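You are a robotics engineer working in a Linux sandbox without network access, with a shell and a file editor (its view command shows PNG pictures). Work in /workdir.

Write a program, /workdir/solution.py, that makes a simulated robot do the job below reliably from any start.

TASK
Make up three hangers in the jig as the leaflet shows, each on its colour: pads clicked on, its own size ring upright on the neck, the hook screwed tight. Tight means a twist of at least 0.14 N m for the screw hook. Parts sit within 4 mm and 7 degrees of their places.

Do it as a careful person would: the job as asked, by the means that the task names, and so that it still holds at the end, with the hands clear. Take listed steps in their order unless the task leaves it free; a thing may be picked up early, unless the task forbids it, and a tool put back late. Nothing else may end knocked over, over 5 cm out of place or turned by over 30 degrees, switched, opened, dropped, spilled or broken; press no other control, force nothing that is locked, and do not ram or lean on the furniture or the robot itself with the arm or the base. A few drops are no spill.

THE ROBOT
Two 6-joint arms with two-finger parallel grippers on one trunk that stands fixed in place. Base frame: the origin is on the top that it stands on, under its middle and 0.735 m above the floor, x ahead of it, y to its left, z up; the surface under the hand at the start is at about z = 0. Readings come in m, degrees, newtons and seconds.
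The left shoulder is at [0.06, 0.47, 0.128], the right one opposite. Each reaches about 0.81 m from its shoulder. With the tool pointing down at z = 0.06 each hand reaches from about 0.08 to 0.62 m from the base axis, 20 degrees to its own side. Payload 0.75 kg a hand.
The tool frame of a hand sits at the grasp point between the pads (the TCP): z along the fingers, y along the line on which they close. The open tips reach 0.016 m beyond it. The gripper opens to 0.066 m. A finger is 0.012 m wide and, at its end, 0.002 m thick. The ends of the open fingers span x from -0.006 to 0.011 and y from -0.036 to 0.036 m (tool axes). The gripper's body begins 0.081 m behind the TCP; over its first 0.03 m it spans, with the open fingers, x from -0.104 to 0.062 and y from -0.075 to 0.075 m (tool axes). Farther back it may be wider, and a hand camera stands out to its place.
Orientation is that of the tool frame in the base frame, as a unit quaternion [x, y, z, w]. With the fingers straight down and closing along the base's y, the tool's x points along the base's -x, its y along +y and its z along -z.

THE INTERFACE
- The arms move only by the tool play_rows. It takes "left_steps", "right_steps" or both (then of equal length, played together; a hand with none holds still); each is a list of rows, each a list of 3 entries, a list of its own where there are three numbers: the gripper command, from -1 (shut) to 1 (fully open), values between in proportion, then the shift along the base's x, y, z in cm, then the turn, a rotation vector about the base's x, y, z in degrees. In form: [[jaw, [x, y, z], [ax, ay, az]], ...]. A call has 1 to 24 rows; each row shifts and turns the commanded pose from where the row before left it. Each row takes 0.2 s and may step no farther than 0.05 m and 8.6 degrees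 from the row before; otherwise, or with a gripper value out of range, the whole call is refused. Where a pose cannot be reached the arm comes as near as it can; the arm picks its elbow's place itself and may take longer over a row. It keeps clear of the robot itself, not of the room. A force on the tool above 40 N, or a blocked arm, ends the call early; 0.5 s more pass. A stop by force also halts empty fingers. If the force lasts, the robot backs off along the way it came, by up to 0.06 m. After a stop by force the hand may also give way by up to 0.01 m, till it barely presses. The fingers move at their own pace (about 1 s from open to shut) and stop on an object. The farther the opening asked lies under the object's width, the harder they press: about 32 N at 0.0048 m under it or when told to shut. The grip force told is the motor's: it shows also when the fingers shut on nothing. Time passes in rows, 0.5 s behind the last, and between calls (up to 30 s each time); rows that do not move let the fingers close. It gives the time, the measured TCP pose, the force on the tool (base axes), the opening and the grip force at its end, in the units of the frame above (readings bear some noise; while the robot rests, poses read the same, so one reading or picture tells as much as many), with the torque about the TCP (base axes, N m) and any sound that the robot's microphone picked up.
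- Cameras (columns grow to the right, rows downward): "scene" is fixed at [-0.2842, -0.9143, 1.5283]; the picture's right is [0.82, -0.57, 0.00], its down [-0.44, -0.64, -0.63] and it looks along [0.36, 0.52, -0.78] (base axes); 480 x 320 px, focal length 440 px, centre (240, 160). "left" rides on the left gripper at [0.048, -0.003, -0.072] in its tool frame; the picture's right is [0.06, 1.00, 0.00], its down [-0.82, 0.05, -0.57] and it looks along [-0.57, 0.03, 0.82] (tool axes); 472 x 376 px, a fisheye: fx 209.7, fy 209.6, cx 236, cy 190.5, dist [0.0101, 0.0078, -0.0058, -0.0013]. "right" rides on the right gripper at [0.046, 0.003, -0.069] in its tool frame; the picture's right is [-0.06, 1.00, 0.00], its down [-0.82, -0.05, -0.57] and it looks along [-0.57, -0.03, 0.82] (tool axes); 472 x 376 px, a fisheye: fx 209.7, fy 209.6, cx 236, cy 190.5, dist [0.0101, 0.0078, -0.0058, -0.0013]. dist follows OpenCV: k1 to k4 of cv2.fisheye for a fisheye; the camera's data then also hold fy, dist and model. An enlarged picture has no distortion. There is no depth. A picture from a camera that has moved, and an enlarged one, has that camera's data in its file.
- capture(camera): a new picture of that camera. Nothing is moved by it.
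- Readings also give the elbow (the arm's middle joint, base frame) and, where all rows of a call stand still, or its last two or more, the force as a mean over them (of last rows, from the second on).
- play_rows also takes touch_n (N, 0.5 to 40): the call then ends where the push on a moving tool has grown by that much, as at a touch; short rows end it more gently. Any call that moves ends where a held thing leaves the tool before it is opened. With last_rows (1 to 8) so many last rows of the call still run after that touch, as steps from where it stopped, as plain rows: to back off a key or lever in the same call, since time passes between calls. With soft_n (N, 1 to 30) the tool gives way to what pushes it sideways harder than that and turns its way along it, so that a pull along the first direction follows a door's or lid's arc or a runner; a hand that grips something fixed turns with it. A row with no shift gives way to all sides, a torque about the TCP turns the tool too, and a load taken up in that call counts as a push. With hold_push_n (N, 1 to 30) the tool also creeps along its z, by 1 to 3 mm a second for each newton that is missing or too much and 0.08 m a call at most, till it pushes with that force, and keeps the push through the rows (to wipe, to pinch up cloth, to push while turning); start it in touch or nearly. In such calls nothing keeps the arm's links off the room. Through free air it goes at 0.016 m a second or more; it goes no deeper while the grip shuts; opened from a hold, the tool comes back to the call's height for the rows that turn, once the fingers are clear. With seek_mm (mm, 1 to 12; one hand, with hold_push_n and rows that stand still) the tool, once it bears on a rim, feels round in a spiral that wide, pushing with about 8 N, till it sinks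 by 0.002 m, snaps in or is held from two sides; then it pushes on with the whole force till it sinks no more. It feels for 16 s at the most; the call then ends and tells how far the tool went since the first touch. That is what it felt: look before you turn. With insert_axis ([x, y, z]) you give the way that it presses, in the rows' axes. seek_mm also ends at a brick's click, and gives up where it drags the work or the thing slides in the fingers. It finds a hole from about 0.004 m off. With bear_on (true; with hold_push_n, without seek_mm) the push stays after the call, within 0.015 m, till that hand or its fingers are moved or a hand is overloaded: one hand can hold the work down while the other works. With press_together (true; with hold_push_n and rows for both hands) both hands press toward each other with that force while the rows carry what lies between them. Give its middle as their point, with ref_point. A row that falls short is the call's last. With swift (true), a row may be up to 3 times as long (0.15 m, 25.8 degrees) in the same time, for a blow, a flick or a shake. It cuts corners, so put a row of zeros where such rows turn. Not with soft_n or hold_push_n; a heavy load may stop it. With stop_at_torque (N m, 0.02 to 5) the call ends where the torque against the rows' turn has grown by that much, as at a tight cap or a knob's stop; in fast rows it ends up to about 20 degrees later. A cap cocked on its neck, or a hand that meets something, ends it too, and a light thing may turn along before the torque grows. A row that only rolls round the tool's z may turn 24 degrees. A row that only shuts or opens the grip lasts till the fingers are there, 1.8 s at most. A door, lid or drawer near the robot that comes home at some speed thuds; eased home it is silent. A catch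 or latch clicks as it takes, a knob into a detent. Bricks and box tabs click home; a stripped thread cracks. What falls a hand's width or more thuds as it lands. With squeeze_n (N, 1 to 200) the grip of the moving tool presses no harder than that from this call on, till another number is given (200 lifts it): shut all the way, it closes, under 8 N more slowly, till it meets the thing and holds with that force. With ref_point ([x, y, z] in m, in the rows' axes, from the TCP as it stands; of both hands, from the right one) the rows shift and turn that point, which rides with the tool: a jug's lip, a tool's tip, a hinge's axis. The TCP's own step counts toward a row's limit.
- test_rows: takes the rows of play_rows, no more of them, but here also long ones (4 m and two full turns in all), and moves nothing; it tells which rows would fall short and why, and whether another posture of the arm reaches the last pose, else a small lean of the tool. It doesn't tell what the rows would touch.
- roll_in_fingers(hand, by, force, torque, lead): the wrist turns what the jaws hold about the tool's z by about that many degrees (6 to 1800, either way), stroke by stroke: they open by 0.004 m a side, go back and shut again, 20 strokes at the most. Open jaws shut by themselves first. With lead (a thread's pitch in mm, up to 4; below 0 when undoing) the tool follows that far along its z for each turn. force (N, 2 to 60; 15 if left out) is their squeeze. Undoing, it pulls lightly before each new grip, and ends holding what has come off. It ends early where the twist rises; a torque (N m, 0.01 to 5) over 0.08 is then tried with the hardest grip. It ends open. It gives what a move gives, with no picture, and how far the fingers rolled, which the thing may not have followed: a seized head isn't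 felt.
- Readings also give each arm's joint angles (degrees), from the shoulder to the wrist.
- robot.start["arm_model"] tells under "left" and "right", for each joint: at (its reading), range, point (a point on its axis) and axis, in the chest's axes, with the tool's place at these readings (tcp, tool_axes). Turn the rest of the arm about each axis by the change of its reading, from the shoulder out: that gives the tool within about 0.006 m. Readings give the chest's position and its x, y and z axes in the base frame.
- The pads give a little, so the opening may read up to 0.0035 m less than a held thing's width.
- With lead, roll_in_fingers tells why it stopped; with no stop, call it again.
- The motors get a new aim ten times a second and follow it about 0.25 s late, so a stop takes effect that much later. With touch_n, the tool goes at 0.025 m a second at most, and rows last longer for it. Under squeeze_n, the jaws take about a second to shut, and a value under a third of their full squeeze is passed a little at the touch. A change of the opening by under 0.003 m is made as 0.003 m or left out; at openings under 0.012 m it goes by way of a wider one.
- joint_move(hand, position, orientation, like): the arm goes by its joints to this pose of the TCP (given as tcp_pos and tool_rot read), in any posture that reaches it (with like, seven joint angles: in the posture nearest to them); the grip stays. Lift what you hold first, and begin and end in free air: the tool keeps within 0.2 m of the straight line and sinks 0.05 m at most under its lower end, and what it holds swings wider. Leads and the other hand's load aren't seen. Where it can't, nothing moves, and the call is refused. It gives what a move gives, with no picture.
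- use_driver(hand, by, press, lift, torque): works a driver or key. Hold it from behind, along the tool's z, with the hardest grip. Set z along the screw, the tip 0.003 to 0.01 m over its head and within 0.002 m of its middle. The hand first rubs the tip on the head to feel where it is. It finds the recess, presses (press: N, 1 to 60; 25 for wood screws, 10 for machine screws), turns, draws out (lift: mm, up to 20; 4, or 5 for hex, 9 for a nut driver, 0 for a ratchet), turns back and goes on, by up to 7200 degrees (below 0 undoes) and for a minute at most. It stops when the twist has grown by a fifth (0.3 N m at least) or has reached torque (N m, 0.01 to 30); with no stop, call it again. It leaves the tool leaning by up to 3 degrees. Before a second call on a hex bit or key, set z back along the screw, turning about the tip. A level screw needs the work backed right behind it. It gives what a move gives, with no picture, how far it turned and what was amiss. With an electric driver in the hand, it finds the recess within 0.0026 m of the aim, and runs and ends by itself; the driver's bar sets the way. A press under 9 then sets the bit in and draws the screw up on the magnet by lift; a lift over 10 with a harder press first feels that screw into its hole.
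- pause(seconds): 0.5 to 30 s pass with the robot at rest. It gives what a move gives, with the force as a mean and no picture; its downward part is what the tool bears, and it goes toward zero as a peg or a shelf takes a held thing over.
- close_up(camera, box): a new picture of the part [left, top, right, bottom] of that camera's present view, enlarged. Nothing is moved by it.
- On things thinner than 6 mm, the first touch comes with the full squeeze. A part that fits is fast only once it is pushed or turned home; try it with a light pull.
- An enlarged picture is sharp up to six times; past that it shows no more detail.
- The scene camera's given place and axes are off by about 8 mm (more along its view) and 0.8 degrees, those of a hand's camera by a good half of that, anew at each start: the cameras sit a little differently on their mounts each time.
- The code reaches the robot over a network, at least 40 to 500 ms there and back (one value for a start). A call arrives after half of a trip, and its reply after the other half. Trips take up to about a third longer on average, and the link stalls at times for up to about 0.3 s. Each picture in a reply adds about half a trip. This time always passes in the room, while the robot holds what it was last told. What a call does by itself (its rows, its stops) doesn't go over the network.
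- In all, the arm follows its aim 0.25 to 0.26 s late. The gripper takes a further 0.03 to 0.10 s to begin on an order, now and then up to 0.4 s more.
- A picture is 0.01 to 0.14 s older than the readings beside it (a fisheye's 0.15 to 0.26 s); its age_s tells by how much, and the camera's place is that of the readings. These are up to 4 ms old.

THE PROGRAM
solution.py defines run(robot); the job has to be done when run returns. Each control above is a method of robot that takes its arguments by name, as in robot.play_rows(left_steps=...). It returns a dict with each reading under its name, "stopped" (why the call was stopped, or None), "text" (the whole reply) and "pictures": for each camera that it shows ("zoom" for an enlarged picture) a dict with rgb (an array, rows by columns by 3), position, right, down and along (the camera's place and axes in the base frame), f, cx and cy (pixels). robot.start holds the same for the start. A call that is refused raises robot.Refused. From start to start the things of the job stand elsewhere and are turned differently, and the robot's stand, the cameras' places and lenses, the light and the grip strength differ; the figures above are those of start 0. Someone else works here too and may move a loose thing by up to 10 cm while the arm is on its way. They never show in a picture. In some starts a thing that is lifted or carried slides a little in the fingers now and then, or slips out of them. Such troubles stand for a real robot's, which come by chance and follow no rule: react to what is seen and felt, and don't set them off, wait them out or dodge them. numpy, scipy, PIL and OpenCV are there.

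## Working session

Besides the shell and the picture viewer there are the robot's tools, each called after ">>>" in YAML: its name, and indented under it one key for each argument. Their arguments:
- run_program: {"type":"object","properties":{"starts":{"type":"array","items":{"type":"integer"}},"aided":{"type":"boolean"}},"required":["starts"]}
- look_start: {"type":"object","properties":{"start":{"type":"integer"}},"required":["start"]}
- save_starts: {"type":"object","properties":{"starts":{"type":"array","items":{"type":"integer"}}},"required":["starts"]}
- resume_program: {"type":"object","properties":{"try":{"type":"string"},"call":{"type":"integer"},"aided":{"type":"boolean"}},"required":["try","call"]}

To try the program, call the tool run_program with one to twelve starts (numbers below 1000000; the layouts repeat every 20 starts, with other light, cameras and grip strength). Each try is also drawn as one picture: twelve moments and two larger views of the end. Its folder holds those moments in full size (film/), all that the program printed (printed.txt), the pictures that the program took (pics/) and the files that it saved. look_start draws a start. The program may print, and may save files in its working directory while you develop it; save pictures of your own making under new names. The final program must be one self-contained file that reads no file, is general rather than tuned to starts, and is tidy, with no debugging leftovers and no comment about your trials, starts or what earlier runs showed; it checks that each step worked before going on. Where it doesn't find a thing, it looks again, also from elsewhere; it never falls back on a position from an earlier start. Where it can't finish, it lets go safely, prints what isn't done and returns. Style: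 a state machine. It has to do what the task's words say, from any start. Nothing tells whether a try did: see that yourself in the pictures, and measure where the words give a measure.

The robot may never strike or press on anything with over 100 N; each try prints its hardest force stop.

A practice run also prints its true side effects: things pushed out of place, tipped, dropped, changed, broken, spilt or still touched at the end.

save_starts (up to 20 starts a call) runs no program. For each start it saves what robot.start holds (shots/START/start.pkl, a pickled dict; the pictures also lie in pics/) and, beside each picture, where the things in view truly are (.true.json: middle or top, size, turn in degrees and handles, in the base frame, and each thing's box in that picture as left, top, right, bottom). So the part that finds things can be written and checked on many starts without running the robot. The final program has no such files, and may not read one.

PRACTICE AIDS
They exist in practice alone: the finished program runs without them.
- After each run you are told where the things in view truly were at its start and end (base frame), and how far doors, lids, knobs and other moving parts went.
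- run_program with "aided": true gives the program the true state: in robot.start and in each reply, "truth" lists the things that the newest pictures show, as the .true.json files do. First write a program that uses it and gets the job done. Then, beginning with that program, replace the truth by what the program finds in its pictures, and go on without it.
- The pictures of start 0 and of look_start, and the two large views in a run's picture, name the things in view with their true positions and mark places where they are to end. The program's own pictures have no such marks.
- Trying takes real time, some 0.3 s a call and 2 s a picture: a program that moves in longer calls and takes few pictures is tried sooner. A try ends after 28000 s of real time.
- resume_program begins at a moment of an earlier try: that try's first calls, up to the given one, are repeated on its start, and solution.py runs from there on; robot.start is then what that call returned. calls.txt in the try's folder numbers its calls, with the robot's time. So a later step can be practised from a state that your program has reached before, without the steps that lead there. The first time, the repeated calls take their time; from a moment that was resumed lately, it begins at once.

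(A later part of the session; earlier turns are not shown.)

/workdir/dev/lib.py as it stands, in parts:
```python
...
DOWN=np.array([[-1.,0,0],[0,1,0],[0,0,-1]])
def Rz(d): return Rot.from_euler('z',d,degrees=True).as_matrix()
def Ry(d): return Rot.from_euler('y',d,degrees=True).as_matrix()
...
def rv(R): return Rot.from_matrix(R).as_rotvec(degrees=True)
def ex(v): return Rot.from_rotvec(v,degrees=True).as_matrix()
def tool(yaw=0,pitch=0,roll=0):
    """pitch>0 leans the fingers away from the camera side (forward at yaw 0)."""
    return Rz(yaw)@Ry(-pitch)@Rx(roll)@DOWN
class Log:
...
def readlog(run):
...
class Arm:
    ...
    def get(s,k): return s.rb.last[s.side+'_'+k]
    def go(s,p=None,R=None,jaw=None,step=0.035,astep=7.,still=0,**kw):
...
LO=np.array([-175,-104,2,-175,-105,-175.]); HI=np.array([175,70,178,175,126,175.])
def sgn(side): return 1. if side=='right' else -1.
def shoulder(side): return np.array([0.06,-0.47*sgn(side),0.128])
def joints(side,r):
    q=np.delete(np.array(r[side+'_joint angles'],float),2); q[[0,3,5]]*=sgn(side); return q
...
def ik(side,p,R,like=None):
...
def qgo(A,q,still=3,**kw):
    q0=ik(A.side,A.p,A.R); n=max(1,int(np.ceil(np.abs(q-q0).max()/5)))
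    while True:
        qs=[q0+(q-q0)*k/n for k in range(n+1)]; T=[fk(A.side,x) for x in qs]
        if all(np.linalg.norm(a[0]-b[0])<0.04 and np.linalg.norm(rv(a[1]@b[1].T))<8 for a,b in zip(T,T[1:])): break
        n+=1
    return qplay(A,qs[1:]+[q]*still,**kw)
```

View /workdir/view/t.png

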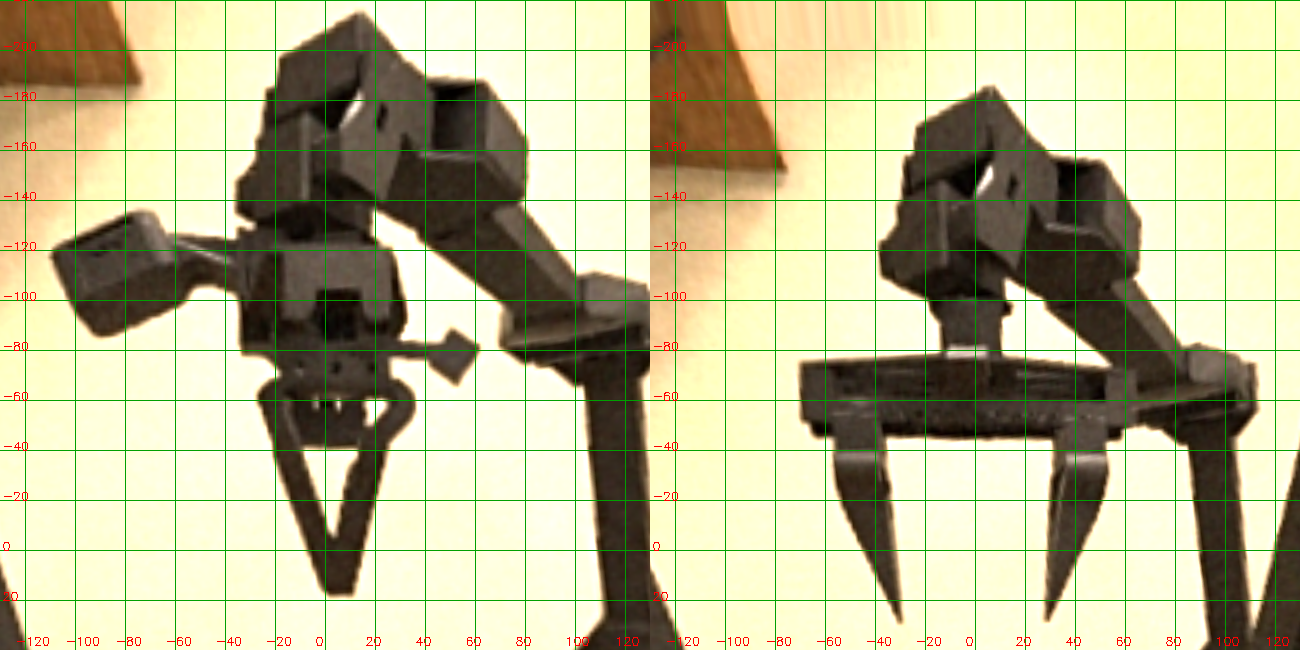

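```bash
cd /workdir; cat > dev/t9.py <<'E'
import sys; sys.path.insert(0,'/workdir/dev')
from lib import *
import lib
np.set_printoptions(suppress=True,linewidth=200,precision=2)
Z=np.array([0,0,1.]);Y=np.array([0,1.,0])
def tau(side,q):
    A=Rz(q[0]); B=A@Ry(q[1]); C=B@Ry(q[2]); D=C@Rz(q[3]); E=D@Ry(q[4]); R=E@Rz(q[5])
    s=lib.shoulder(side); e=s+B@[0.05955,0,0.3]; w=e+C@[0,0,0.3]; t=w+R@[0,0,0.1997]
    pts=np.array([s,s,e,w,w,w]); ax=np.array([Z,A@Y,A@Y,C@Z,D@Y,E@Z])
    masses=[((pts[1]+pts[2])/2,0.8,1),((pts[2]+pts[3])/2,0.7,3),(t-R[:,2]*0.11-R[:,0]*0.01,0.8,5)]
    return np.array([sum(np.cross(c-pts[j],[0,0,-9.81*m])@ax[j] for c,m,l in masses if j<=l) for j in range(6)])
for st in (0,1,7,9,15,19):
    l=readlog((8,st)); r0=l[0][2]
    cmd={s:(np.array(r0[s+'_tcp_pos']),Rot.from_quat(r0[s+'_tool_rot']).as_matrix()) for s in ('left','right')}
    D={'left':[],'right':[]}; prev={s:joints(s,r0) for s in cmd}
    for i,(name,kw,r,tag,t) in enumerate(l):
        if name!='play_rows': continue
        for s in cmd:
            if s+'_steps' not in kw: continue
            p,R=cmd[s]
            for row in kw[s+'_steps']: p=p+np.array(row[1])/100; R=ex(row[2])@R
            cmd[s]=(p,R); c=ik(s,p,R); m=joints(s,r)
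            if tag=='survey' and not np.any(np.abs(kw[s+'_steps'][-1][1])>1e-9) and len(kw[s+'_steps'])>3: D[s].append((m-c,c-prev[s],tau(s,m),m))
            prev[s]=m
    for s in D:
        lag,d,T,m=map(np.array,zip(*D[s])); o=[]
        for j in range(6):
            k=np.abs(d[:,j])>4; A=np.c_[np.ones(len(d)),-np.sign(d[:,j]),T[:,j]*(j in(1,2,3,4))][k]
            x=np.linalg.solve(A.T@A+1e-3*np.eye(3),A.T@lag[k,j]); o.append('%5.2f %4.2f %5.2f (%.2f)'%(*x,(A@x-lag[k,j]).std()))
        print(st,s[0],' | '.join(o))
print(T.mean(0),T.std(0))
E
python3 dev/t9.py
```

```text
0 l  0.14 0.04  0.00 (0.41) | -1.51 0.64  0.32 (0.65) | -4.21 0.18  1.02 (1.03) | -0.45 0.45  2.42 (0.89) |  1.03 0.19  1.58 (0.97) | -0.02 -0.13  0.00 (0.86)
0 r -0.42 0.04  0.00 (0.34) | -0.79 0.56  0.24 (0.53) | -3.50 0.10  0.83 (1.14) |  0.65 0.29 -0.10 (0.65) |  1.22 0.17  0.37 (1.10) | -0.57 0.21  0.00 (0.73)
1 l  0.12 0.15  0.00 (0.53) | -1.48 0.67  0.34 (0.75) | -8.96 0.27  2.36 (1.33) | -0.07 0.14  2.32 (1.12) |  1.51 0.50 -2.51 (1.18) | -0.02 -0.32  0.00 (1.06)
1 r -0.33 0.02  0.00 (0.17) | -0.87 0.88  0.32 (0.38) | -1.07 0.48  0.10 (0.70) |  0.54 0.29  2.07 (0.44) |  0.80 0.30  1.33 (0.67) | -0.26 -0.12  0.00 (0.62)
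7 l  0.23 0.06  0.00 (0.45) | -0.70 0.69  0.24 (0.69) |  3.04 0.47 -1.28 (1.12) | -0.13 0.58 -1.15 (1.00) |  2.04 0.98 -0.52 (1.10) |  0.15 -0.14  0.00 (0.93)
7 r -0.12 -0.03  0.00 (0.31) | -0.66 0.82  0.22 (0.48) | -1.99 0.71  0.56 (0.72) |  0.03 0.11  1.30 (0.63) |  0.79 0.61 -1.10 (0.80) | -0.23 -0.04  0.00 (0.58)
9 l  0.18 0.07  0.00 (0.36) | -1.03 0.52  0.27 (0.67) | 13.23 -0.25 -4.03 (0.85) | -0.30 0.05  0.56 (0.84) |  0.95 -0.37  2.99 (1.02) |  0.25 -0.08  0.00 (0.55)
9 r -0.02 0.09  0.00 (0.37) | -1.72 0.60  0.39 (0.85) | -6.73 0.13  1.83 (1.60) | -0.03 0.54 -0.70 (0.73) |  0.87 0.49 -1.91 (1.08) |  0.05 -0.10  0.00 (0.57)
15 l  0.23 0.04  0.00 (0.46) | -0.70 0.75  0.25 (1.02) | -18.05 0.52  4.95 (1.56) |  0.15 0.32  1.18 (0.98) |  1.36 0.07  2.59 (1.30) |  0.09 -0.12  0.00 (0.90)
15 r -0.20 -0.04  0.00 (0.33) | -1.19 0.77  0.35 (0.70) | -11.48 0.40  3.06 (1.22) |  0.18 0.47 -2.12 (0.61) |  1.28 0.72 -1.68 (1.01) | -0.33 0.04  0.00 (0.57)
19 l  0.22 -0.15  0.00 (0.37) |  0.03 0.45  0.11 (0.53) | -1.27 0.09  0.12 (0.87) | -0.33 0.25 -0.62 (0.84) |  1.15 0.16  1.22 (0.98) |  0.09 0.08  0.00 (0.78)
19 r -0.13 0.12  0.00 (0.37) | -0.65 0.56  0.30 (0.52) | -9.96 0.08  2.51 (0.83) |  0.56 0.29  1.34 (0.67) |  1.56 0.45 -2.31 (1.02) | -0.15 0.12  0.00 (0.98)
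[ 0.    5.7   3.41 -0.05  0.06 -0.  ] [0.   1.12 0.13 0.15 0.14 0.02]
```

```bash
cd /workdir; cat > dev/t10.py <<'E'
import sys; sys.path.insert(0,'/workdir/dev')
from lib import *
np.set_printoptions(suppress=True,linewidth=200,precision=1)
for st in (1,):
    l=readlog((8,st)); r0=l[0][2]
    cmd={s:(np.array(r0[s+'_tcp_pos']),Rot.from_quat(r0[s+'_tool_rot']).as_matrix()) for s in ('left','right')}
    prev={s:joints(s,r0) for s in cmd}
    for i,(name,kw,r,tag,t) in enumerate(l[:100]):
        if name!='play_rows': continue
        for s in ('left',):
            if s+'_steps' not in kw: continue
            p,R=cmd[s]
            for row in kw[s+'_steps']: p=p+np.array(row[1])/100; R=ex(row[2])@R
            cmd[s]=(p,R); c=ik(s,p,R); m=joints(s,r)
            pm=np.array(r[s+'_tcp_pos']); Rm=Rot.from_quat(r[s+'_tool_rot']).as_matrix()
            print(i,len(kw[s+'_steps']),sum(not np.any(x[1]) or np.abs(x[1]).max()<1e-9 for x in kw[s+'_steps']),'lag',m-c,'d',np.round(c-prev[s]).astype(int),(pm-p)*1e3,rv(Rm@R.T),r[s+'_ft_force'])
            prev[s]=m
E
python3 dev/t10.py
```

```text
2 24 0 lag [ 0.6  1.3 -3.3 -1.3  3.3  0.5] d [-12   1   5  12  -9 118] [-0.5  1.5  4.7] [0.5 1.8 0.6] [-0.3, -1.0, 0.0]
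3 18 3 lag [-0.2  2.  -3.5  0.3  3.6  0.7] d [-8  0  7  9 -9 74] [-1.1  0.4  0.3] [2.1 0.4 0.6] [1.2, -1.9, 0.5]
5 24 0 lag [ 0.6  0.9 -1.1 -0.6  1.7  0.5] d [  41  -42   55  -50  -26 -117] [1.3 0.2 0.5] [ 0.   1.3 -0.6] [4.9, -3.5, 1.5]
6 6 3 lag [ 0.4  0.3 -0.4 -0.6  0.9  0.5] d [  4  -6   8  -6  -4 -15] [0.5 0.9 1.3] [-0.3  0.6 -0.3] [5.2, -3.5, 2.3]
8 22 3 lag [-0.6  0.  -0.9  1.9  0.5 -2.1] d [-12 -13   8  15 -15 -94] [1.2 0.2 3.1] [ 0.7 -0.3  0.8] [4.8, -2.5, 2.9]
10 24 3 lag [ 0.4  1.  -2.4 -1.4  2.2  0.3] d [-28  57 -77  30  53 106] [-1.2  0.8  2. ] [0.2 1.7 0.2] [-3.2, 10.1, -5.6]
12 15 3 lag [ 0.5  1.9 -2.5 -0.8  3.3  0.7] d [ 22 -34  57  -5 -25  56] [ 0.7 -0.1  0.8] [1.3 2.4 0.2] [4.9, -4.9, 1.8]
14 24 0 lag [ 0.   0.1 -0.5  0.2  0.4 -0.3] d [  16   -5    7  -22   -1 -119] [1.4 0.1 1.9] [ 0.1 -0.1  0.3] [5.7, -3.8, 0.7]
15 21 3 lag [-0.6  0.7 -1.8  1.8  1.2 -1.6] d [ 13  -2   4 -17   1 -89] [1.5 0.8 2.4] [ 2.   0.2 -0.3] [4.1, -1.7, 1.0]
17 14 3 lag [-0.7  0.2 -0.9  1.4  1.1 -1. ] d [-38  33 -51  20   1  13] [-1.9  0.9  1. ] [ 1.3 -0.7  0.3] [-5.2, 7.7, -3.5]
19 24 0 lag [ 0.5  1.  -0.8 -1.1  1.   0.1] d [ 18 -19  28   0  -6 120] [ 1.5 -0.8 -2.9] [-0.1  1.5  0.2] [6.0, -5.4, 3.3]
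20 3 3 lag [ 0.6  1.  -0.8 -1.1  1.   0.1] d [ 0 -1  1  1 -1  0] [ 1.2 -0.7 -3. ] [-0.2  1.6  0.1] [6.6, -5.8, 2.6]
22 12 3 lag [ 0.9  1.1 -2.2 -1.6  2.4  0.9] d [ -7 -31  33  17  -4  41] [ 0.1 -1.2  5.5] [-0.1  1.9  0.1] [3.6, -3.1, 2.2]
24 17 3 lag [ 0.4 -0.7  0.1 -0.4  0.2 -0.1] d [ -8  39 -45  -6  35 -69] [0.1 2.5 3.9] [-0.5  0.1  0.4] [-3.5, 6.4, -3.6]
26 23 3 lag [ 0.7  1.8 -3.9 -1.3  3.8  1.1] d [ -8  13 -16  25 -20  98] [-0.2  2.3  2.4] [0.9 2.2 0.5] [-5.3, 8.5, -2.2]
28 16 3 lag [ 0.8  1.  -2.2 -1.6  2.2  2. ] d [-12 -38  65  17 -12 -10] [-0.3 -0.4  2.8] [1.3 2.1 0.8] [2.6, -5.8, 1.6]
30 21 3 lag [ 0.2 -0.8  0.4 -0.4  0.4  0.5] d [ 36   4 -14 -40 -13 -92] [-3.2  2.2  3.5] [-0.3  0.  -0.3] [-3.6, 2.5, -2.1]
32 13 3 lag [ 0.3 -0.4  0.  -1.   0.1  0.1] d [-29  31 -50  18  23   8] [-1.4  0.6  2.5] [-0.6  0.8 -0.1] [-4.3, 9.2, -4.8]
34 24 2 lag [-0.9  0.8 -1.1  1.5  1.8 -0.7] d [   4  -31   59   -3  -26 -110] [-0.6 -0.4  0.8] [ 1.9 -0.6 -0.2] [3.2, -5.8, 2.3]
35 1 1 lag [-0.9  0.8 -1.1  1.5  1.8 -0.7] d [ 1 -1  1 -1 -2  1] [-0.7 -0.3  0.8] [ 1.9 -0.6 -0.2] [1.6, -4.0, 1.1]
37 22 3 lag [ 0.2 -1.   0.8 -0.5 -0.2 -0.6] d [ 14  40 -59 -25  40  94] [-1.1  2.   4.5] [-0.2  0.1  0.7] [-7.2, 8.8, -4.0]
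39 16 3 lag [ 0.6  1.1 -1.9 -1.3  1.9  1.1] d [ -9 -35  48  41 -18  65] [-0.  -1.3  1.2] [0.5 2.  0.5] [2.3, -5.8, 2.2]
41 14 3 lag [ 0.3 -1.2 -0.3 -0.2  0.9 -0.2] d [ 19   3  10 -45  -5 -53] [-0.4  2.   8.7] [-0.5 -0.5  0.4] [0.2, 0.6, 2.1]
43 24 2 lag [-0.4  0.6 -0.3  1.1  1.6 -0.6] d [  -9   -2   -2   10  -12 -105] [-2.3  3.8 -2.5] [ 2.2  0.6 -0.2] [0.5, -0.8, -2.5]
44 1 1 lag [-0.4  0.6 -0.4  1.1  1.6 -0.6] d [ 0 -1  0 -1 -2  1] [-2.2  3.7 -2.1] [ 2.2  0.6 -0.2] [0.6, -0.3, -3.1]
46 24 0 lag [ 0.2 -0.9  0.8 -0.6  0.2 -0. ] d [  0  16 -24   1   5 118] [-3.2  2.4  3.8] [-0.4  0.6  0.2] [-5.1, 4.5, -2.8]
47 24 0 lag [ 0.4  1.9 -3.8 -0.7  4.5 -0.2] d [  0  17 -26   3   7 118] [-1.9  3.4  3.2] [ 1.4  2.1 -0.1] [-6.3, 5.7, -2.6]
48 4 3 lag [ 0.3  1.9 -4.  -0.5  4.4 -0.8] d [ 0 -1  3  1 -4  5] [-1.2  3.2  3.5] [1.4 2.  0.4] [-7.5, 7.7, -3.2]
50 24 0 lag [ 0.5  1.   0.  -1.1  0.4  0.5] d [  -6    0    0    5   -1 -119] [ 0.1  0.8 -8.5] [ 0.3  1.6 -0.2] [7.9, -10.9, 3.1]
51 24 0 lag [-0.3  0.4 -1.3  1.1  1.6  0.2] d [  -6    1   -4    5    3 -120] [-0.5  2.6  2.3] [ 1.4 -0.4 -0.3] [-7.6, 10.5, -4.1]
52 10 3 lag [-0.4  1.5 -3.1  1.2  3.   0.4] d [ -1   0   0   0  -1 -35] [-1.2  1.8  2.3] [ 1.8 -0.2 -0.3] [-4.9, 9.1, -3.7]
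54 24 0 lag [-0.   0.5  0.  -0.4  0.2  0.5] d [  6 -20  36  12  -9 119] [-1.6 -1.1 -4.4] [ 0.3  0.9 -0.5] [4.0, -7.9, 0.9]
55 20 3 lag [ 0.3  0.9 -1.4 -1.2  1.8  0.9] d [  4 -14  23  10  -4  84] [-1.7 -0.9 -0.1] [0.3 2.  0.6] [4.2, -5.3, 1.4]
57 17 3 lag [ 0.3  2.4 -5.  -0.1  4.1  2.3] d [-10  23 -47  13  11  65] [-1.3  1.3  3. ] [1.1 1.8 0.8] [-3.9, 7.1, -3.2]
59 24 0 lag [ 0.1  1.2 -0.6 -0.6  0.5  0.8] d [   8   -5   10  -22   -6 -122] [-0.1 -1.6 -7.2] [ 0.6  1.3 -0.7] [7.8, -11.0, 3.8]
60 24 0 lag [-0.6  1.8 -1.8  1.5  1.7  0.1] d [   8   -4    6  -21   -3 -121] [ 0.7 -0.8 -5.7] [ 2.3  0.  -0.6] [5.8, -6.0, 1.1]
61 9 3 lag [-0.5  2.1 -2.5  1.1  2.6 -0.2] d [  3  -2   3  -7  -2 -30] [-0.1 -0.4 -5.9] [ 2.5  0.9 -0.7] [0.7, -1.5, -1.3]
63 17 3 lag [-0.6  0.9  0.   0.7  0.9 -0.5] d [-35 -12  34  48 -39  33] [-2.3  0.6 -6.3] [ 1.4 -0.5  0.2] [2.1, -8.0, 0.4]
65 24 0 lag [ 0.3  0.3 -0.4 -1.4  0.3  1.2] d [ 23 -13  11 -21  -3 119] [-1.2 -1.2 -1.6] [-0.2  1.2 -0.4] [3.6, -6.0, -0.1]
66 24 0 lag [ 0.1  1.3 -2.2 -0.2  3.6  0.1] d [ 22 -12  12 -19  -2 117] [-1.1  0.2  1.7] [ 1.2  2.3 -0.2] [4.7, -3.3, 0.4]
67 10 3 lag [-0.1  1.3 -2.3  0.8  3.4 -0.7] d [ 6 -5  6 -6 -4 34] [-0.2  1.1  2. ] [ 1.6  2.1 -0.3] [4.6, -1.5, 1.2]
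69 19 3 lag [ 0.7  0.4 -1.2 -1.   2.1  1. ] d [-14  33 -45  31  54 -78] [-2.3  2.3  4.1] [-0.2  2.1  0.7] [-5.2, 5.6, -2.6]
71 24 0 lag [0.1 0.1 0.3 0.1 0.3 0.4] d [  -1  -13   22  -22  -33 -120] [-0.9  1.9 -1.4] [ 0.4  0.4 -0.4] [5.8, -5.1, 0.3]
72 21 3 lag [-0.5  0.7 -1.1  2.1  1.7 -1.7] d [  0  -9  15 -17 -23 -89] [ 0.   2.2 -2.1] [ 2.4  0.2 -0.1] [5.6, -4.1, 1.2]
74 24 0 lag [ 0.2 -1.   1.2 -0.6 -0.3 -0.1] d [  0  17 -31   1  26 121] [-3.4  2.4  2.5] [-0.4  0.2  0.5] [-5.5, 4.5, -2.5]
75 14 3 lag [ 0.5 -0.1  0.  -1.4  1.  -0.3] d [  0   9 -16   2  13  55] [-2.7  2.1  2.6] [-0.3  1.6  0.5] [-4.9, 4.8, -2.6]
77 11 3 lag [ 0.5  0.6  0.2 -1.   0.3  0.8] d [ -4 -10  11  18 -16 -36] [ 0.   1.3 -5.8] [-0.   1.5 -0.3] [7.5, -6.9, 2.0]
79 17 3 lag [-0.6 -0.4  0.1  2.2  0.2 -2. ] d [  0 -24  51 -34 -52 -66] [-2.6  1.8 -0.6] [ 1.1 -0.1  0.2] [3.6, -3.1, 0.2]
81 18 3 lag [ 0.6 -0.3 -0.2 -0.4  0.8 -0.4] d [ 26 -12   6  -5  28  73] [-0.7  1.6  3.6] [-0.3  0.5  0.7] [4.4, -1.8, -0.2]
83 11 3 lag [ 0.5 -1.2  1.1 -0.9 -0.2  0.8] d [-26  27 -35  39  14 -25] [-3.4  3.2  2.3] [-0.8  0.4 -0.2] [-4.5, 4.7, -1.7]
85 10 3 lag [ 0.8  0.1 -0.7 -1.3  0.6  1. ] d [ -1 -15   8  16  14  32] [0.2 0.4 2. ] [-1.   1.2  0.2] [4.3, -3.6, 2.5]
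87 11 3 lag [ 0.5 -0.2 -0.1 -1.1  1.3  0.4] d [-16  32 -37 -13   1  37] [-2.1  4.1  2. ] [0.3 1.5 0.1] [-4.9, 7.1, -3.2]
89 24 0 lag [-0.3  0.1 -0.   1.   0.3 -0.3] d [  28  -27   38  -18  -32 -120] [-1.   1.4 -1.7] [ 1.  -0.1 -0.1] [6.1, -3.9, 2.4]
90 14 3 lag [-0.8  0.3 -1.2  2.8  1.7 -2.7] d [ 13 -12  17 -10 -15 -54] [-1.1  0.8  1. ] [1.9 1.  0.3] [5.4, -1.2, -0.2]
92 24 1 lag [ 0.9 -0.1 -0.3 -0.7  0.9  0.4] d [ -5  -7  -6  22  39 113] [-1.2  2.8  1.8] [-0.5  0.7  0.5] [0.7, 0.4, -3.4]
93 2 2 lag [ 0.9 -0.1 -0.4 -0.7  0.9  0.4] d [-1  0  0  1 -1  0] [-1.1  2.8  2.2] [-0.5  0.7  0.5] [1.2, 0.8, -2.9]
94 11 3 lag [ 1.2 -0.1 -0.8 -2.3  0.4  2.8] d [ -5  -7   8  26 -40 -12] [0.2 1.8 3. ] [-0.3  0.6 -0.7] [3.9, -1.9, 3.7]
95 6 6 lag [ 1.2 -0.1 -0.7 -2.3  0.4  2.8] d [-1  0  1  2  0 -3] [0.1 1.9 2.7] [-0.3  0.6 -0.7] [3.8, -0.9, 1.9]
98 6 6 lag [ 0.9 -0.2 -0.5 -1.8  0.4  2.4] d [-1  0  1  2  0 -3] [-0.3  1.7  2.3] [-0.1  0.3 -0.8] [3.1, -1.3, 3.2]
```

```bash
cd /workdir; cat > solution.py <<'E'
import sys; sys.path.insert(0,'/workdir/dev')
from lib import *
def ok(q): return q is not None and (q>LO+5).all() and (q<HI-5).all() and q[2]>30 and abs(q[4])>15 and abs(q[3])<100
def jm(A,p,R):
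    q=ik(A.side,np.array(p),R); q[[0,3,5]]*=sgn(A.side)
    r=A.rb.joint_move(hand=A.side,position=list(map(float,p)),orientation=list(map(float,Rot.from_matrix(R).as_quat())),like=list(map(float,np.insert(q,2,0))))
    A.p,A.R=np.array(p,float),R; return r
def run(robot):
    rb=Log(robot); L=Arm(rb,'left'); R=Arm(rb,'right')
    rng=np.random.default_rng(1)
    rb.tag='jm'
    jm(R,[0.30,-0.36,0.25],tool())
    jm(L,[0.33,0.12,0.22],tool()); jm(L,[0.33,0.12,0.22],tool())
    rb.tag='survey'
    for k in range(30):
        while True:
            p=np.array([rng.uniform(0.2,0.42),rng.uniform(-0.05,0.3),rng.uniform(0.16,0.26)])
            Rm=Rz(rng.uniform(-180,180))@Ry(rng.uniform(0,40))@Rz(rng.uniform(-180,180))@DOWN
            q=ik('left',p,Rm)
            if ok(q) and abs(q[5])<100 and (p+Rm@[-0.1,0,-0.1])[0]<0.5: break
        qgo(L,q,still=2)
    P=np.array([0.33,0.09,0.10])
    def home():
        rb.tag='home'; L.jaw=-1; jm(L,P+[0,0,0.03],tool()); L.go(P,still=4)
    def rows(tag,r,**kw):
        rb.tag=tag; r=rb.play_rows(left_steps=[[-1,list(d),[0,0,0]] for d in r],**kw); print(tag,r['time'],r['stopped'],r['left_tcp_pos'],r['left_ft_force'],[k+':'+str(v) for k,v in r.items() if not k.startswith(('left','right','chest','text','time','stopped','pictures'))]); return r
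    Z0=[(0,0,0)]
    for kw in (dict(touch_n=5),dict(touch_n=15),dict()):
        home(); rows('free',Z0*2)
        rows('touch',[(0,0,-0.5)]*24,**kw)
        if not kw: rows('touch',[(0,0,-0.5)]*24,**kw)
        rows('still',Z0*3); rows('still',Z0*3); rows('up',[(0,0,1)]*4+Z0*2)
    home(); rows('touch',[(0,0,-0.5)]*24,touch_n=5)
    rows('push',Z0*12,hold_push_n=10); rows('still',Z0*3)
    rows('push',Z0*12,hold_push_n=20); rows('still',Z0*3)
    rows('push',Z0*12,hold_push_n=10,bear_on=True); rows('still',Z0*3)
    rows('up',[(0,0,1)]*4+Z0*2)
    home(); rows('touch',[(0,0,-0.5)]*24,touch_n=5)
    rows('seek',Z0*3,hold_push_n=10,seek_mm=4); rows('still',Z0*3)
    rows('up',[(0,0,1)]*4+Z0*2)
    home()
E
```

```text
(no output)
```

>>> run_program:
  starts: [0,7]

```text
start 0: the program ran to its end; ended at 233 s after 82 calls; force stops 2, the hardest at 50 N; side effects: none; picture: runs/009_start0/film.png
truly, at the start (base frame, m): yellow hanger middle [0.37, 0.367, 0.055], turned 0.0 degrees; yellow size ring middle [0.404, -0.148, 0.019], turned -45.0 degrees; red hanger middle [0.417, 0.445, 0.055], turned 3.0 degrees; red size ring middle [0.187, -0.049, 0.013], turned -85.0 degrees; blue hanger middle [0.37, 0.305, 0.055], turned 0.0 degrees; blue size ring middle [0.363, -0.339, 0.014], turned -43.0 degrees; screw hook middle [0.514, -0.002, 0.017], turned 138.0 degrees; shoulder pad middle [0.429, -0.205, 0.022], turned 100.0 degrees; shoulder pad middle [0.547, -0.182, 0.017], turned 72.0 degrees; screw hook middle [0.54, -0.325, 0.007], turned -13.0 degrees; shoulder pad middle [0.308, -0.177, 0.022], turned -169.0 degrees; shoulder pad middle [0.224, -0.117, 0.022], turned -175.0 degrees; screw hook middle [0.469, -0.295, 0.018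], turned -110.0 degrees; shoulder pad middle [0.245, -0.299, 0.022], turned 39.0 degrees; shoulder pad middle [0.196, 0.014, 0.019], turned 172.0 degrees; hanger jig middle [0.37, 0.09, 0.027], turned -90.0 degrees
truly, at the end (base frame, m): yellow hanger middle [0.37, 0.367, 0.055], turned 0.0 degrees; yellow size ring middle [0.404, -0.148, 0.019], turned -45.0 degrees; red hanger middle [0.417, 0.444, 0.055], turned 3.0 degrees; red size ring middle [0.187, -0.049, 0.013], turned -85.0 degrees; blue hanger middle [0.37, 0.305, 0.055], turned 0.0 degrees; blue size ring middle [0.363, -0.339, 0.014], turned -43.0 degrees; screw hook middle [0.514, -0.002, 0.017], turned 138.0 degrees; shoulder pad middle [0.429, -0.205, 0.022], turned 100.0 degrees; shoulder pad middle [0.547, -0.182, 0.017], turned 72.0 degrees; screw hook middle [0.54, -0.325, 0.007], turned -13.0 degrees; shoulder pad middle [0.308, -0.177, 0.022], turned -169.0 degrees; shoulder pad middle [0.224, -0.117, 0.022], turned -175.0 degrees; screw hook middle [0.469, -0.295, 0.018], turned -110.0 degrees; shoulder pad middle [0.245, -0.299, 0.022], turned 39.0 degrees; shoulder pad middle [0.196, 0.014, 0.018], turned 172.0 degrees; hanger jig middle [0.37, 0.09, 0.027], turned -90.0 degrees
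9] []
up 167.3 None [0.3273, 0.0939, 0.0776] [1.1, -0.9, -3.3] []
free 171.2 None [0.3292, 0.0909, 0.0952] [0.3, -0.2, 1.7] []
touch 175.2 stopped in row 17 (left hand): the force on the tool passed its limit at 50 N (the readings are from after the stop); the commanded pose is now the measured one [0.3323, 0.083, 0.0475] [0.7, -2.8, -0.2] ['stops so far:1, the hardest at 50 N']
touch 177.5 stopped in row 9 (left hand): the force on the tool passed its limit at 48 N (the readings are from after the stop); the commanded pose is now the measured one [0.337, 0.0763, 0.0474] [-0.8, 0.6, 1.5] ['stops so far:2, the hardest at 50 N']
still 178.9 None [0.3367, 0.0767, 0.0474] [-1.1, 1.8, 0.1] ['stops so far:2, the hardest at 50 N']
still 180.2 None [0.3367, 0.0767, 0.0475] [-0.4, 0.6, -1.3] ['stops so far:2, the hardest at 50 N']
up 182.1 None [0.3355, 0.0785, 0.0771] [1.1, -0.8, -3.8] ['stops so far:2, the hardest at 50 N']
touch 188.1 stopped in row 12 (left hand): the force on the tool changed by as much as was asked; the commanded pose now lies on the row's line, as far along as the tool got [0.3285, 0.0901, 0.0473] [0.8, -0.5, 1.2] ['stops so far:2, the hardest at 50 N']
push 191.2 None [0.3286, 0.0897, 0.0473] [-1.9, 1.8, 11.4] ['stops so far:2, the hardest at 50 N']
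still 192.5 None [0.3286, 0.0896, 0.0473] [-1.6, 1.5, 11.7] ['stops so far:2, the hardest at 50 N']
push 195.6 None [0.3297, 0.0879, 0.0472] [-2.5, 1.7, 20.6] ['stops so far:2, the hardest at 50 N']
still 196.9 None [0.3297, 0.0879, 0.0472] [-2.1, 3.4, 21.5] ['stops so far:2, the hardest at 50 N']
push 200.0 None [0.3297, 0.0883, 0.0473] [-1.7, 1.6, 11.6] ['stops so far:2, the hardest at 50 N']
still 201.3 None [0.3297, 0.0883, 0.0473] [-1.9, 2.4, 10.7] ['stops so far:2, the hardest at 50 N']
up 203.2 None [0.327, 0.0929, 0.0652] [2.0, -3.1, -3.4] ['stops so far:2, the hardest at 50 N']
touch 209.1 stopped in row 12 (left hand): the force on the tool changed by as much as was asked; the commanded pose now lies on the row's line, as far along as the tool got [0.3281, 0.0927, 0.0476] [-3.7, 4.1, -1.2] ['stops so far:2, the hardest at 50 N']
seek 226.6 None [0.3298, 0.0923, 0.0471] [3.1, -2.7, 9.6] ['the left tool went since the first touch:[0.001, 0.0009, -0.0001]', 'stops so far:2, the hardest at 50 N']
still 227.9 None [0.3298, 0.0924, 0.0471] [1.6, -3.1, 8.8] ['stops so far:2, the hardest at 50 N']
up 229.8 None [0.3262, 0.0983, 0.0668] [3.0, -3.9, -2.6] ['stops so far:2, the hardest at 50 N']

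start 7: the program ran to its end; ended at 236 s after 82 calls; force stops 2, the hardest at 51 N; side effects: none; picture: runs/009_start7/film.png
truly, at the start (base frame, m): yellow hanger middle [0.37, 0.267, 0.055], turned 0.0 degrees; yellow size ring middle [0.401, -0.389, 0.019], turned -132.0 degrees; red hanger middle [0.382, 0.401, 0.051], turned 166.0 degrees; red size ring middle [0.206, -0.256, 0.019], turned 67.0 degrees; blue hanger middle [0.37, 0.205, 0.055], turned 0.0 degrees; blue size ring middle [0.427, -0.339, 0.019], turned -108.0 degrees; screw hook middle [0.549, -0.367, 0.012], turned -68.0 degrees; shoulder pad middle [0.212, -0.331, 0.022], turned -5.0 degrees; shoulder pad middle [0.269, -0.292, 0.022], turned -89.0 degrees; screw hook middle [0.314, -0.205, 0.018], turned 131.0 degrees; shoulder pad middle [0.216, -0.143, 0.022], turned -22.0 degrees; shoulder pad middle [0.536, -0.439, 0.017], turned 117.0 degrees; screw hook middle [0.454, -0.191, 0.018], turned -88.0 degrees; shoulder pad middle [0.24, -0.44, 0.017], turned -152.0 degrees; shoulder pad middle [0.414, -0.252, 0.022], turned 159.0 degrees; hanger jig middle [0.37, -0.01, 0.027], turned -90.0 degrees
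truly, at the end (base frame, m): yellow hanger middle [0.37, 0.267, 0.055], turned 0.0 degrees; yellow size ring middle [0.401, -0.389, 0.019], turned -132.0 degrees; red hanger middle [0.382, 0.401, 0.051], turned 166.0 degrees; red size ring middle [0.206, -0.256, 0.019], turned 67.0 degrees; blue hanger middle [0.37, 0.205, 0.055], turned 0.0 degrees; blue size ring middle [0.427, -0.339, 0.019], turned -108.0 degrees; screw hook middle [0.549, -0.367, 0.012], turned -68.0 degrees; shoulder pad middle [0.212, -0.331, 0.022], turned -5.0 degrees; shoulder pad middle [0.269, -0.292, 0.022], turned -89.0 degrees; screw hook middle [0.314, -0.206, 0.018], turned 131.0 degrees; shoulder pad middle [0.216, -0.143, 0.022], turned -22.0 degrees; shoulder pad middle [0.536, -0.439, 0.017], turned 118.0 degrees; screw hook middle [0.454, -0.191, 0.018], turned -88.0 degrees; shoulder pad middle [0.24, -0.44, 0.017], turned -152.0 degrees; shoulder pad middle [0.414, -0.252, 0.022], turned 159.0 degrees; hanger jig middle [0.37, -0.01, 0.027], turned -90.0 degrees
2] []
up 169.3 None [0.3279, 0.0932, 0.0771] [1.2, -1.3, -2.7] []
free 173.2 None [0.3291, 0.0915, 0.0961] [0.7, -1.4, 2.2] []
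touch 177.2 stopped in row 17 (left hand): the force on the tool passed its limit at 45 N (the readings are from after the stop); the commanded pose is now the measured one [0.3307, 0.0886, 0.0476] [-1.3, 1.2, -0.5] ['stops so far:1, the hardest at 45 N']
touch 179.4 stopped in row 7 (left hand): the force on the tool passed its limit at 51 N (the readings are from after the stop); the commanded pose is now the measured one [0.3312, 0.0868, 0.0476] [-1.8, 2.1, 1.0] ['stops so far:2, the hardest at 51 N']
still 180.7 None [0.3312, 0.0868, 0.0477] [-0.3, 1.2, -0.2] ['stops so far:2, the hardest at 51 N']
still 182.1 None [0.3312, 0.0868, 0.0477] [0.7, 0.6, 0.7] ['stops so far:2, the hardest at 51 N']
up 184.1 None [0.3306, 0.0879, 0.0772] [0.0, -1.6, -3.8] ['stops so far:2, the hardest at 51 N']
touch 190.2 stopped in row 12 (left hand): the force on the tool changed by as much as was asked; the commanded pose now lies on the row's line, as far along as the tool got [0.3281, 0.0912, 0.0474] [2.2, -1.9, 1.2] ['stops so far:2, the hardest at 51 N']
push 193.3 None [0.3284, 0.0906, 0.0474] [-1.4, 2.2, 13.5] ['stops so far:2, the hardest at 51 N']
still 194.7 None [0.3284, 0.0906, 0.0474] [-1.0, 1.4, 14.0] ['stops so far:2, the hardest at 51 N']
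push 197.8 None [0.3283, 0.0906, 0.0474] [-4.9, 5.7, 21.9] ['stops so far:2, the hardest at 51 N']
still 199.1 None [0.3283, 0.0906, 0.0474] [-4.6, 5.8, 22.5] ['stops so far:2, the hardest at 51 N']
push 202.3 None [0.3284, 0.0906, 0.0474] [-3.7, 5.0, 10.0] ['stops so far:2, the hardest at 51 N']
still 203.7 None [0.3284, 0.0906, 0.0474] [-3.1, 5.5, 10.8] ['stops so far:2, the hardest at 51 N']
up 205.6 None [0.326, 0.0942, 0.0672] [0.3, -0.5, -2.7] ['stops so far:2, the hardest at 51 N']
touch 211.7 stopped in row 12 (left hand): the force on the tool changed by as much as was asked; the commanded pose now lies on the row's line, as far along as the tool got [0.328, 0.0933, 0.0477] [-1.6, 2.4, 0.7] ['stops so far:2, the hardest at 51 N']
seek 229.2 None [0.3285, 0.0927, 0.0474] [5.6, -8.2, 9.6] ['the left tool went since the first touch:[0.0001, 0.0007, -0.0001]', 'stops so far:2, the hardest at 51 N']
still 230.6 None [0.3285, 0.0928, 0.0474] [3.8, -8.6, 10.4] ['stops so far:2, the hardest at 51 N']
up 232.5 None [0.3265, 0.1036, 0.0674] [0.5, 0.2, -4.1] ['stops so far:2, the hardest at 51 N']
```

```bash
cd /workdir; cat > dev/t11.py <<'E'
import sys; sys.path.insert(0,'/workdir/dev')
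from lib import *
import lib
np.set_printoptions(suppress=True,linewidth=220,precision=2)
Z=np.array([0,0,1.]);Y=np.array([0,1.,0])
def geo(side,q):
    A=Rz(q[0]); B=A@Ry(q[1]); C=B@Ry(q[2]); D=C@Rz(q[3]); E=D@Ry(q[4]); R=E@Rz(q[5])
    s=lib.shoulder(side); e=s+B@[0.05955,0,0.3]; w=e+C@[0,0,0.3]; t=w+R@[0,0,0.1997]
    pts=np.array([s,s,e,w,w,w]); ax=np.array([Z,A@Y,A@Y,C@Z,D@Y,E@Z])
    masses=[((pts[1]+pts[2])/2,0.8,1),((pts[2]+pts[3])/2,0.7,3),(t-R[:,2]*0.11-R[:,0]*0.01,0.8,5)]
    return np.array([sum(np.cross(c-pts[j],[0,0,-9.81*m])@ax[j] for c,m,l in masses if j<=l) for j in range(6)]),np.c_[np.cross(ax,t-pts),ax]
for st in (0,7):
    l=readlog((9,st)); s='left'; D=[]; prev=None; rest=[]
    for i,(name,kw,r,tag,t) in enumerate(l):
        if name=='joint_move' and kw['hand']==s: p,R=np.array(kw['position']),Rot.from_quat(kw['orientation']).as_matrix()
        elif name=='play_rows':
            for row in kw[s+'_steps']: p=p+np.array(row[1])/100; R=ex(row[2])@R
        else: continue
        c=ik(s,p,R); m=joints(s,r); g,J=geo(s,m); W=np.r_[r.get(s+'_mean force',r[s+'_ft_force']),r[s+'_wrist_torque']]
        if st==0 and (tag=='jm' or i<14 or tag=='home'): print(i,name,r['time'],'lag',m-c,'tau',J@W)
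        if tag=='survey' and s+'_mean force' in r: D.append((m-c,c-prev,g,J@W))
        prev=m
    lag,d,T,tq=map(np.array,zip(*D)); o=[];o2=[]
    for j in range(6):
        k=np.abs(d[:,j])>3; A=np.c_[np.ones(len(d)),-np.sign(d[:,j]),T[:,j]*(j in(1,2,3,4))][k]
        x=np.linalg.solve(A.T@A+1e-3*np.eye(3),A.T@lag[k,j]); o.append('%5.2f %4.2f %5.2f (%.2f)'%(*x,(A@x-lag[k,j]).std()))
        A=np.c_[np.ones(len(d)),tq[:,j],T[:,j]*(j in(1,2,3,4))]
        x=np.linalg.solve(A.T@A+1e-4*np.eye(3),A.T@lag[:,j]); o2.append('%5.2f %4.2f %5.2f (%.2f)'%(*x,(A@x-lag[:,j]).std()))
    print(st,'dir',' | '.join(o)); print(st,'tq ',' | '.join(o2))
E
python3 dev/t11.py; head -20 runs/009_start0/printed.txt
```

```text
2 joint_move 3.0 lag [ 0.05  1.6   0.16 -0.1  -0.06 -0.05] tau [ 0.07 -0.47 -2.13  0.07 -1.41 -0.04]
3 joint_move 3.9 lag [ 0.05  1.5   0.36 -0.1  -0.16  0.05] tau [ 0.06 -0.15 -2.22  0.04 -1.63 -0.02]
4 play_rows 9.3 lag [ 0.04  0.35  0.07 -0.11  0.25 -0.36] tau [ 0.04 -0.69 -0.31  0.01  0.23 -0.03]
5 play_rows 11.6 lag [ 0.16  0.42 -0.01 -0.26  0.28 -0.12] tau [-0.02 -1.03 -0.79  0.15 -0.06 -0.03]
6 play_rows 16.3 lag [-0.23  1.14  0.16  0.33 -0.13  0.18] tau [ 0.02  0.2  -1.46  0.05 -1.2   0.02]
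7 play_rows 19.4 lag [ 0.22  0.19  0.84  0.06  0.43 -0.14] tau [-0.28  0.61  2.02  0.06  1.56  0.01]
8 play_rows 24.7 lag [ 0.31  1.48 -0.28 -0.48  0.21  0.46] tau [-0.44  0.17 -1.62  0.1  -1.37  0.01]
9 play_rows 30.2 lag [-0.53  0.95  0.02  0.44  0.3  -0.6 ] tau [-0.26  0.03 -1.49 -0.09 -0.93 -0.02]
10 play_rows 32.5 lag [-0.06  0.85  0.07  0.11  0.3  -0.02] tau [-0.01 -0.1  -1.59 -0.01 -0.99 -0.02]
11 play_rows 38.1 lag [ 0.2  -0.06  1.39  0.32  0.16  0.06] tau [-0.42  0.51  2.05  0.21  1.49  0.03]
12 play_rows 40.6 lag [0.15 0.2  1.13 0.23 0.22 0.33] tau [-0.39  0.28  1.83  0.19  1.51  0.01]
13 play_rows 43.7 lag [-0.17  1.41  0.61 -0.42  0.07 -0.14] tau [-0.6   0.39 -1.21 -0.12 -1.36 -0.03]
43 joint_move 145.1 lag [ 0.01  1.9  -0.1  -0.2   0.3   0.01] tau [-0.09  0.05 -2.2  -0.13 -1.67 -0.03]
44 play_rows 146.8 lag [ 0.01  0.58  0.03 -0.1   0.49  0.01] tau [ 0.09 -0.56 -0.77  0.12 -0.24  0.01]
50 joint_move 156.6 lag [ 0.01  1.8   0.9  -0.   -0.3   0.01] tau [ 0.22  1.47  0.44  0.05 -0.51  0.  ]
51 play_rows 158.3 lag [ 0.01  0.58 -0.27 -0.    0.29  0.01] tau [ 0.07 -0.92 -0.71 -0.01 -0.01 -0.02]
57 joint_move 168.4 lag [ 0.01  1.8   0.9  -0.   -0.3  -0.09] tau [-0.04  1.28  0.76  0.05 -0.12 -0.  ]
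58 play_rows 170.1 lag [ 0.01  0.38  0.23 -0.   -0.01 -0.09] tau [ 0.1  -0.82 -0.8   0.08 -0.11  0.01]
65 joint_move 183.2 lag [-0.09  1.8   0.6  -0.   -0.    0.01] tau [ 0.07  1.35  0.59 -0.01 -0.33 -0.01]
66 play_rows 184.9 lag [-0.09  0.48 -0.17 -0.    0.49  0.01] tau [-0.08 -1.   -0.78 -0.1  -0.03 -0.01]
75 joint_move 204.2 lag [-0.09  1.8   0.9   0.1  -0.4  -0.09] tau [ 0.11  1.    0.29  0.08 -0.37 -0.  ]
76 play_rows 205.9 lag [ 0.01  0.38  0.03 -0.    0.29  0.01] tau [-0.12 -0.85 -0.95 -0.04 -0.23 -0.01]
81 joint_move 230.9 lag [ 0.21  1.9   0.9  -0.   -0.3   0.21] tau [ 0.    1.35  0.49  0.08 -0.37  0.02]
82 play_rows 232.6 lag [ 0.21  0.48  0.13 -0.    0.19  0.21] tau [ 0.06 -0.74 -0.9   0.1  -0.24  0.04]
0 dir -0.01 0.13  0.00 (0.11) |  0.29 0.56  0.06 (0.19) | -0.00 0.41  0.17 (0.31) |  0.05 0.10  1.09 (0.13) |  0.09 0.24  0.08 (0.17) |  0.01 0.23  0.00 (0.16)
0 tq  -0.01 -0.17  0.00 (0.16) |  1.97 -0.23 -0.23 (0.44) |  0.14 0.24  0.12 (0.28) |  0.06 -0.03  1.53 (0.14) |  0.05 -0.07  0.81 (0.22) |  0.01 2.12  0.00 (0.27)
7 dir  0.01 0.03  0.00 (0.17) |  0.32 0.58  0.06 (0.27) |  2.04 0.34 -0.43 (0.44) |  0.01 0.14  0.84 (0.16) |  0.09 0.10  0.56 (0.24) |  0.00 0.21  0.00 (0.22)
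7 tq  -0.01 -0.03  0.00 (0.19) |  1.88 -0.51 -0.20 (0.45) |  1.91 0.21 -0.41 (0.39) |  0.03 0.52  1.39 (0.18) |  0.04 -0.02  0.77 (0.28) |  0.01 -0.77  0.00 (0.30)
free 147.9 None [0.3284, 0.0914, 0.0951] [-0.6, -0.4, 1.6] []
touch 151.1 stopped in row 12 (left hand): the force on the tool changed by as much as was asked; the commanded pose now lies on the row's line, as far along as the tool got [0.329, 0.0904, 0.0473] [1.8, -2.3, 1.4] []
still 152.4 None [0.3282, 0.0921, 0.0472] [0.0, 1.3, -0.9] []
still 153.7 None [0.3282, 0.0921, 0.0472] [-0.2, 0.3, -0.7] []
up 155.6 None [0.3265, 0.094, 0.0772] [0.3, -0.8, -2.3] []
free 159.4 None [0.3297, 0.0898, 0.0966] [0.0, 0.2, 1.6] []
touch 162.8 stopped in row 13 (left hand): the force on the tool changed by as much as was asked; the commanded pose now lies on the row's line, as far along as the tool got [0.3285, 0.0918, 0.0472] [-0.9, 2.4, -0.7] []
still 164.1 None [0.3279, 0.0928, 0.0491] [-2.7, 2.5, 1.0] []
still 165.4 None [0.328, 0.0927, 0.0491] [-2.4, 2.6, 1.9] []
up 167.3 None [0.3273, 0.0939, 0.0776] [1.1, -0.9, -3.3] []
free 171.2 None [0.3292, 0.0909, 0.0952] [0.3, -0.2, 1.7] []
touch 175.2 stopped in row 17 (left hand): the force on the tool passed its limit at 50 N (the readings are from after the stop); the commanded pose is now the measured one [0.3323, 0.083, 0.0475] [0.7, -2.8, -0.2] ['stops so far:1, the hardest at 50 N']
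touch 177.5 stopped in row 9 (left hand): the force on the tool passed its limit at 48 N (the readings are from after the stop); the commanded pose is now the measured one [0.337, 0.0763, 0.0474] [-0.8, 0.6, 1.5] ['stops so far:2, the hardest at 50 N']
still 178.9 None [0.3367, 0.0767, 0.0474] [-1.1, 1.8, 0.1] ['stops so far:2, the hardest at 50 N']
still 180.2 None [0.3367, 0.0767, 0.0475] [-0.4, 0.6, -1.3] ['stops so far:2, the hardest at 50 N']
up 182.1 None [0.3355, 0.0785, 0.0771] [1.1, -0.8, -3.8] ['stops so far:2, the hardest at 50 N']
touch 188.1 stopped in row 12 (left hand): the force on the tool changed by as much as was asked; the commanded pose now lies on the row's line, as far along as the tool got [0.3285, 0.0901, 0.0473] [0.8, -0.5, 1.2] ['stops so far:2, the hardest at 50 N']
push 191.2 None [0.3286, 0.0897, 0.0473] [-1.9, 1.8, 11.4] ['stops so far:2, the hardest at 50 N']
still 192.5 None [0.3286, 0.0896, 0.0473] [-1.6, 1.5, 11.7] ['stops so far:2, the hardest at 50 N']
push 195.6 None [0.3297, 0.0879, 0.0472] [-2.5, 1.7, 20.6] ['stops so far:2, the hardest at 50 N']
```

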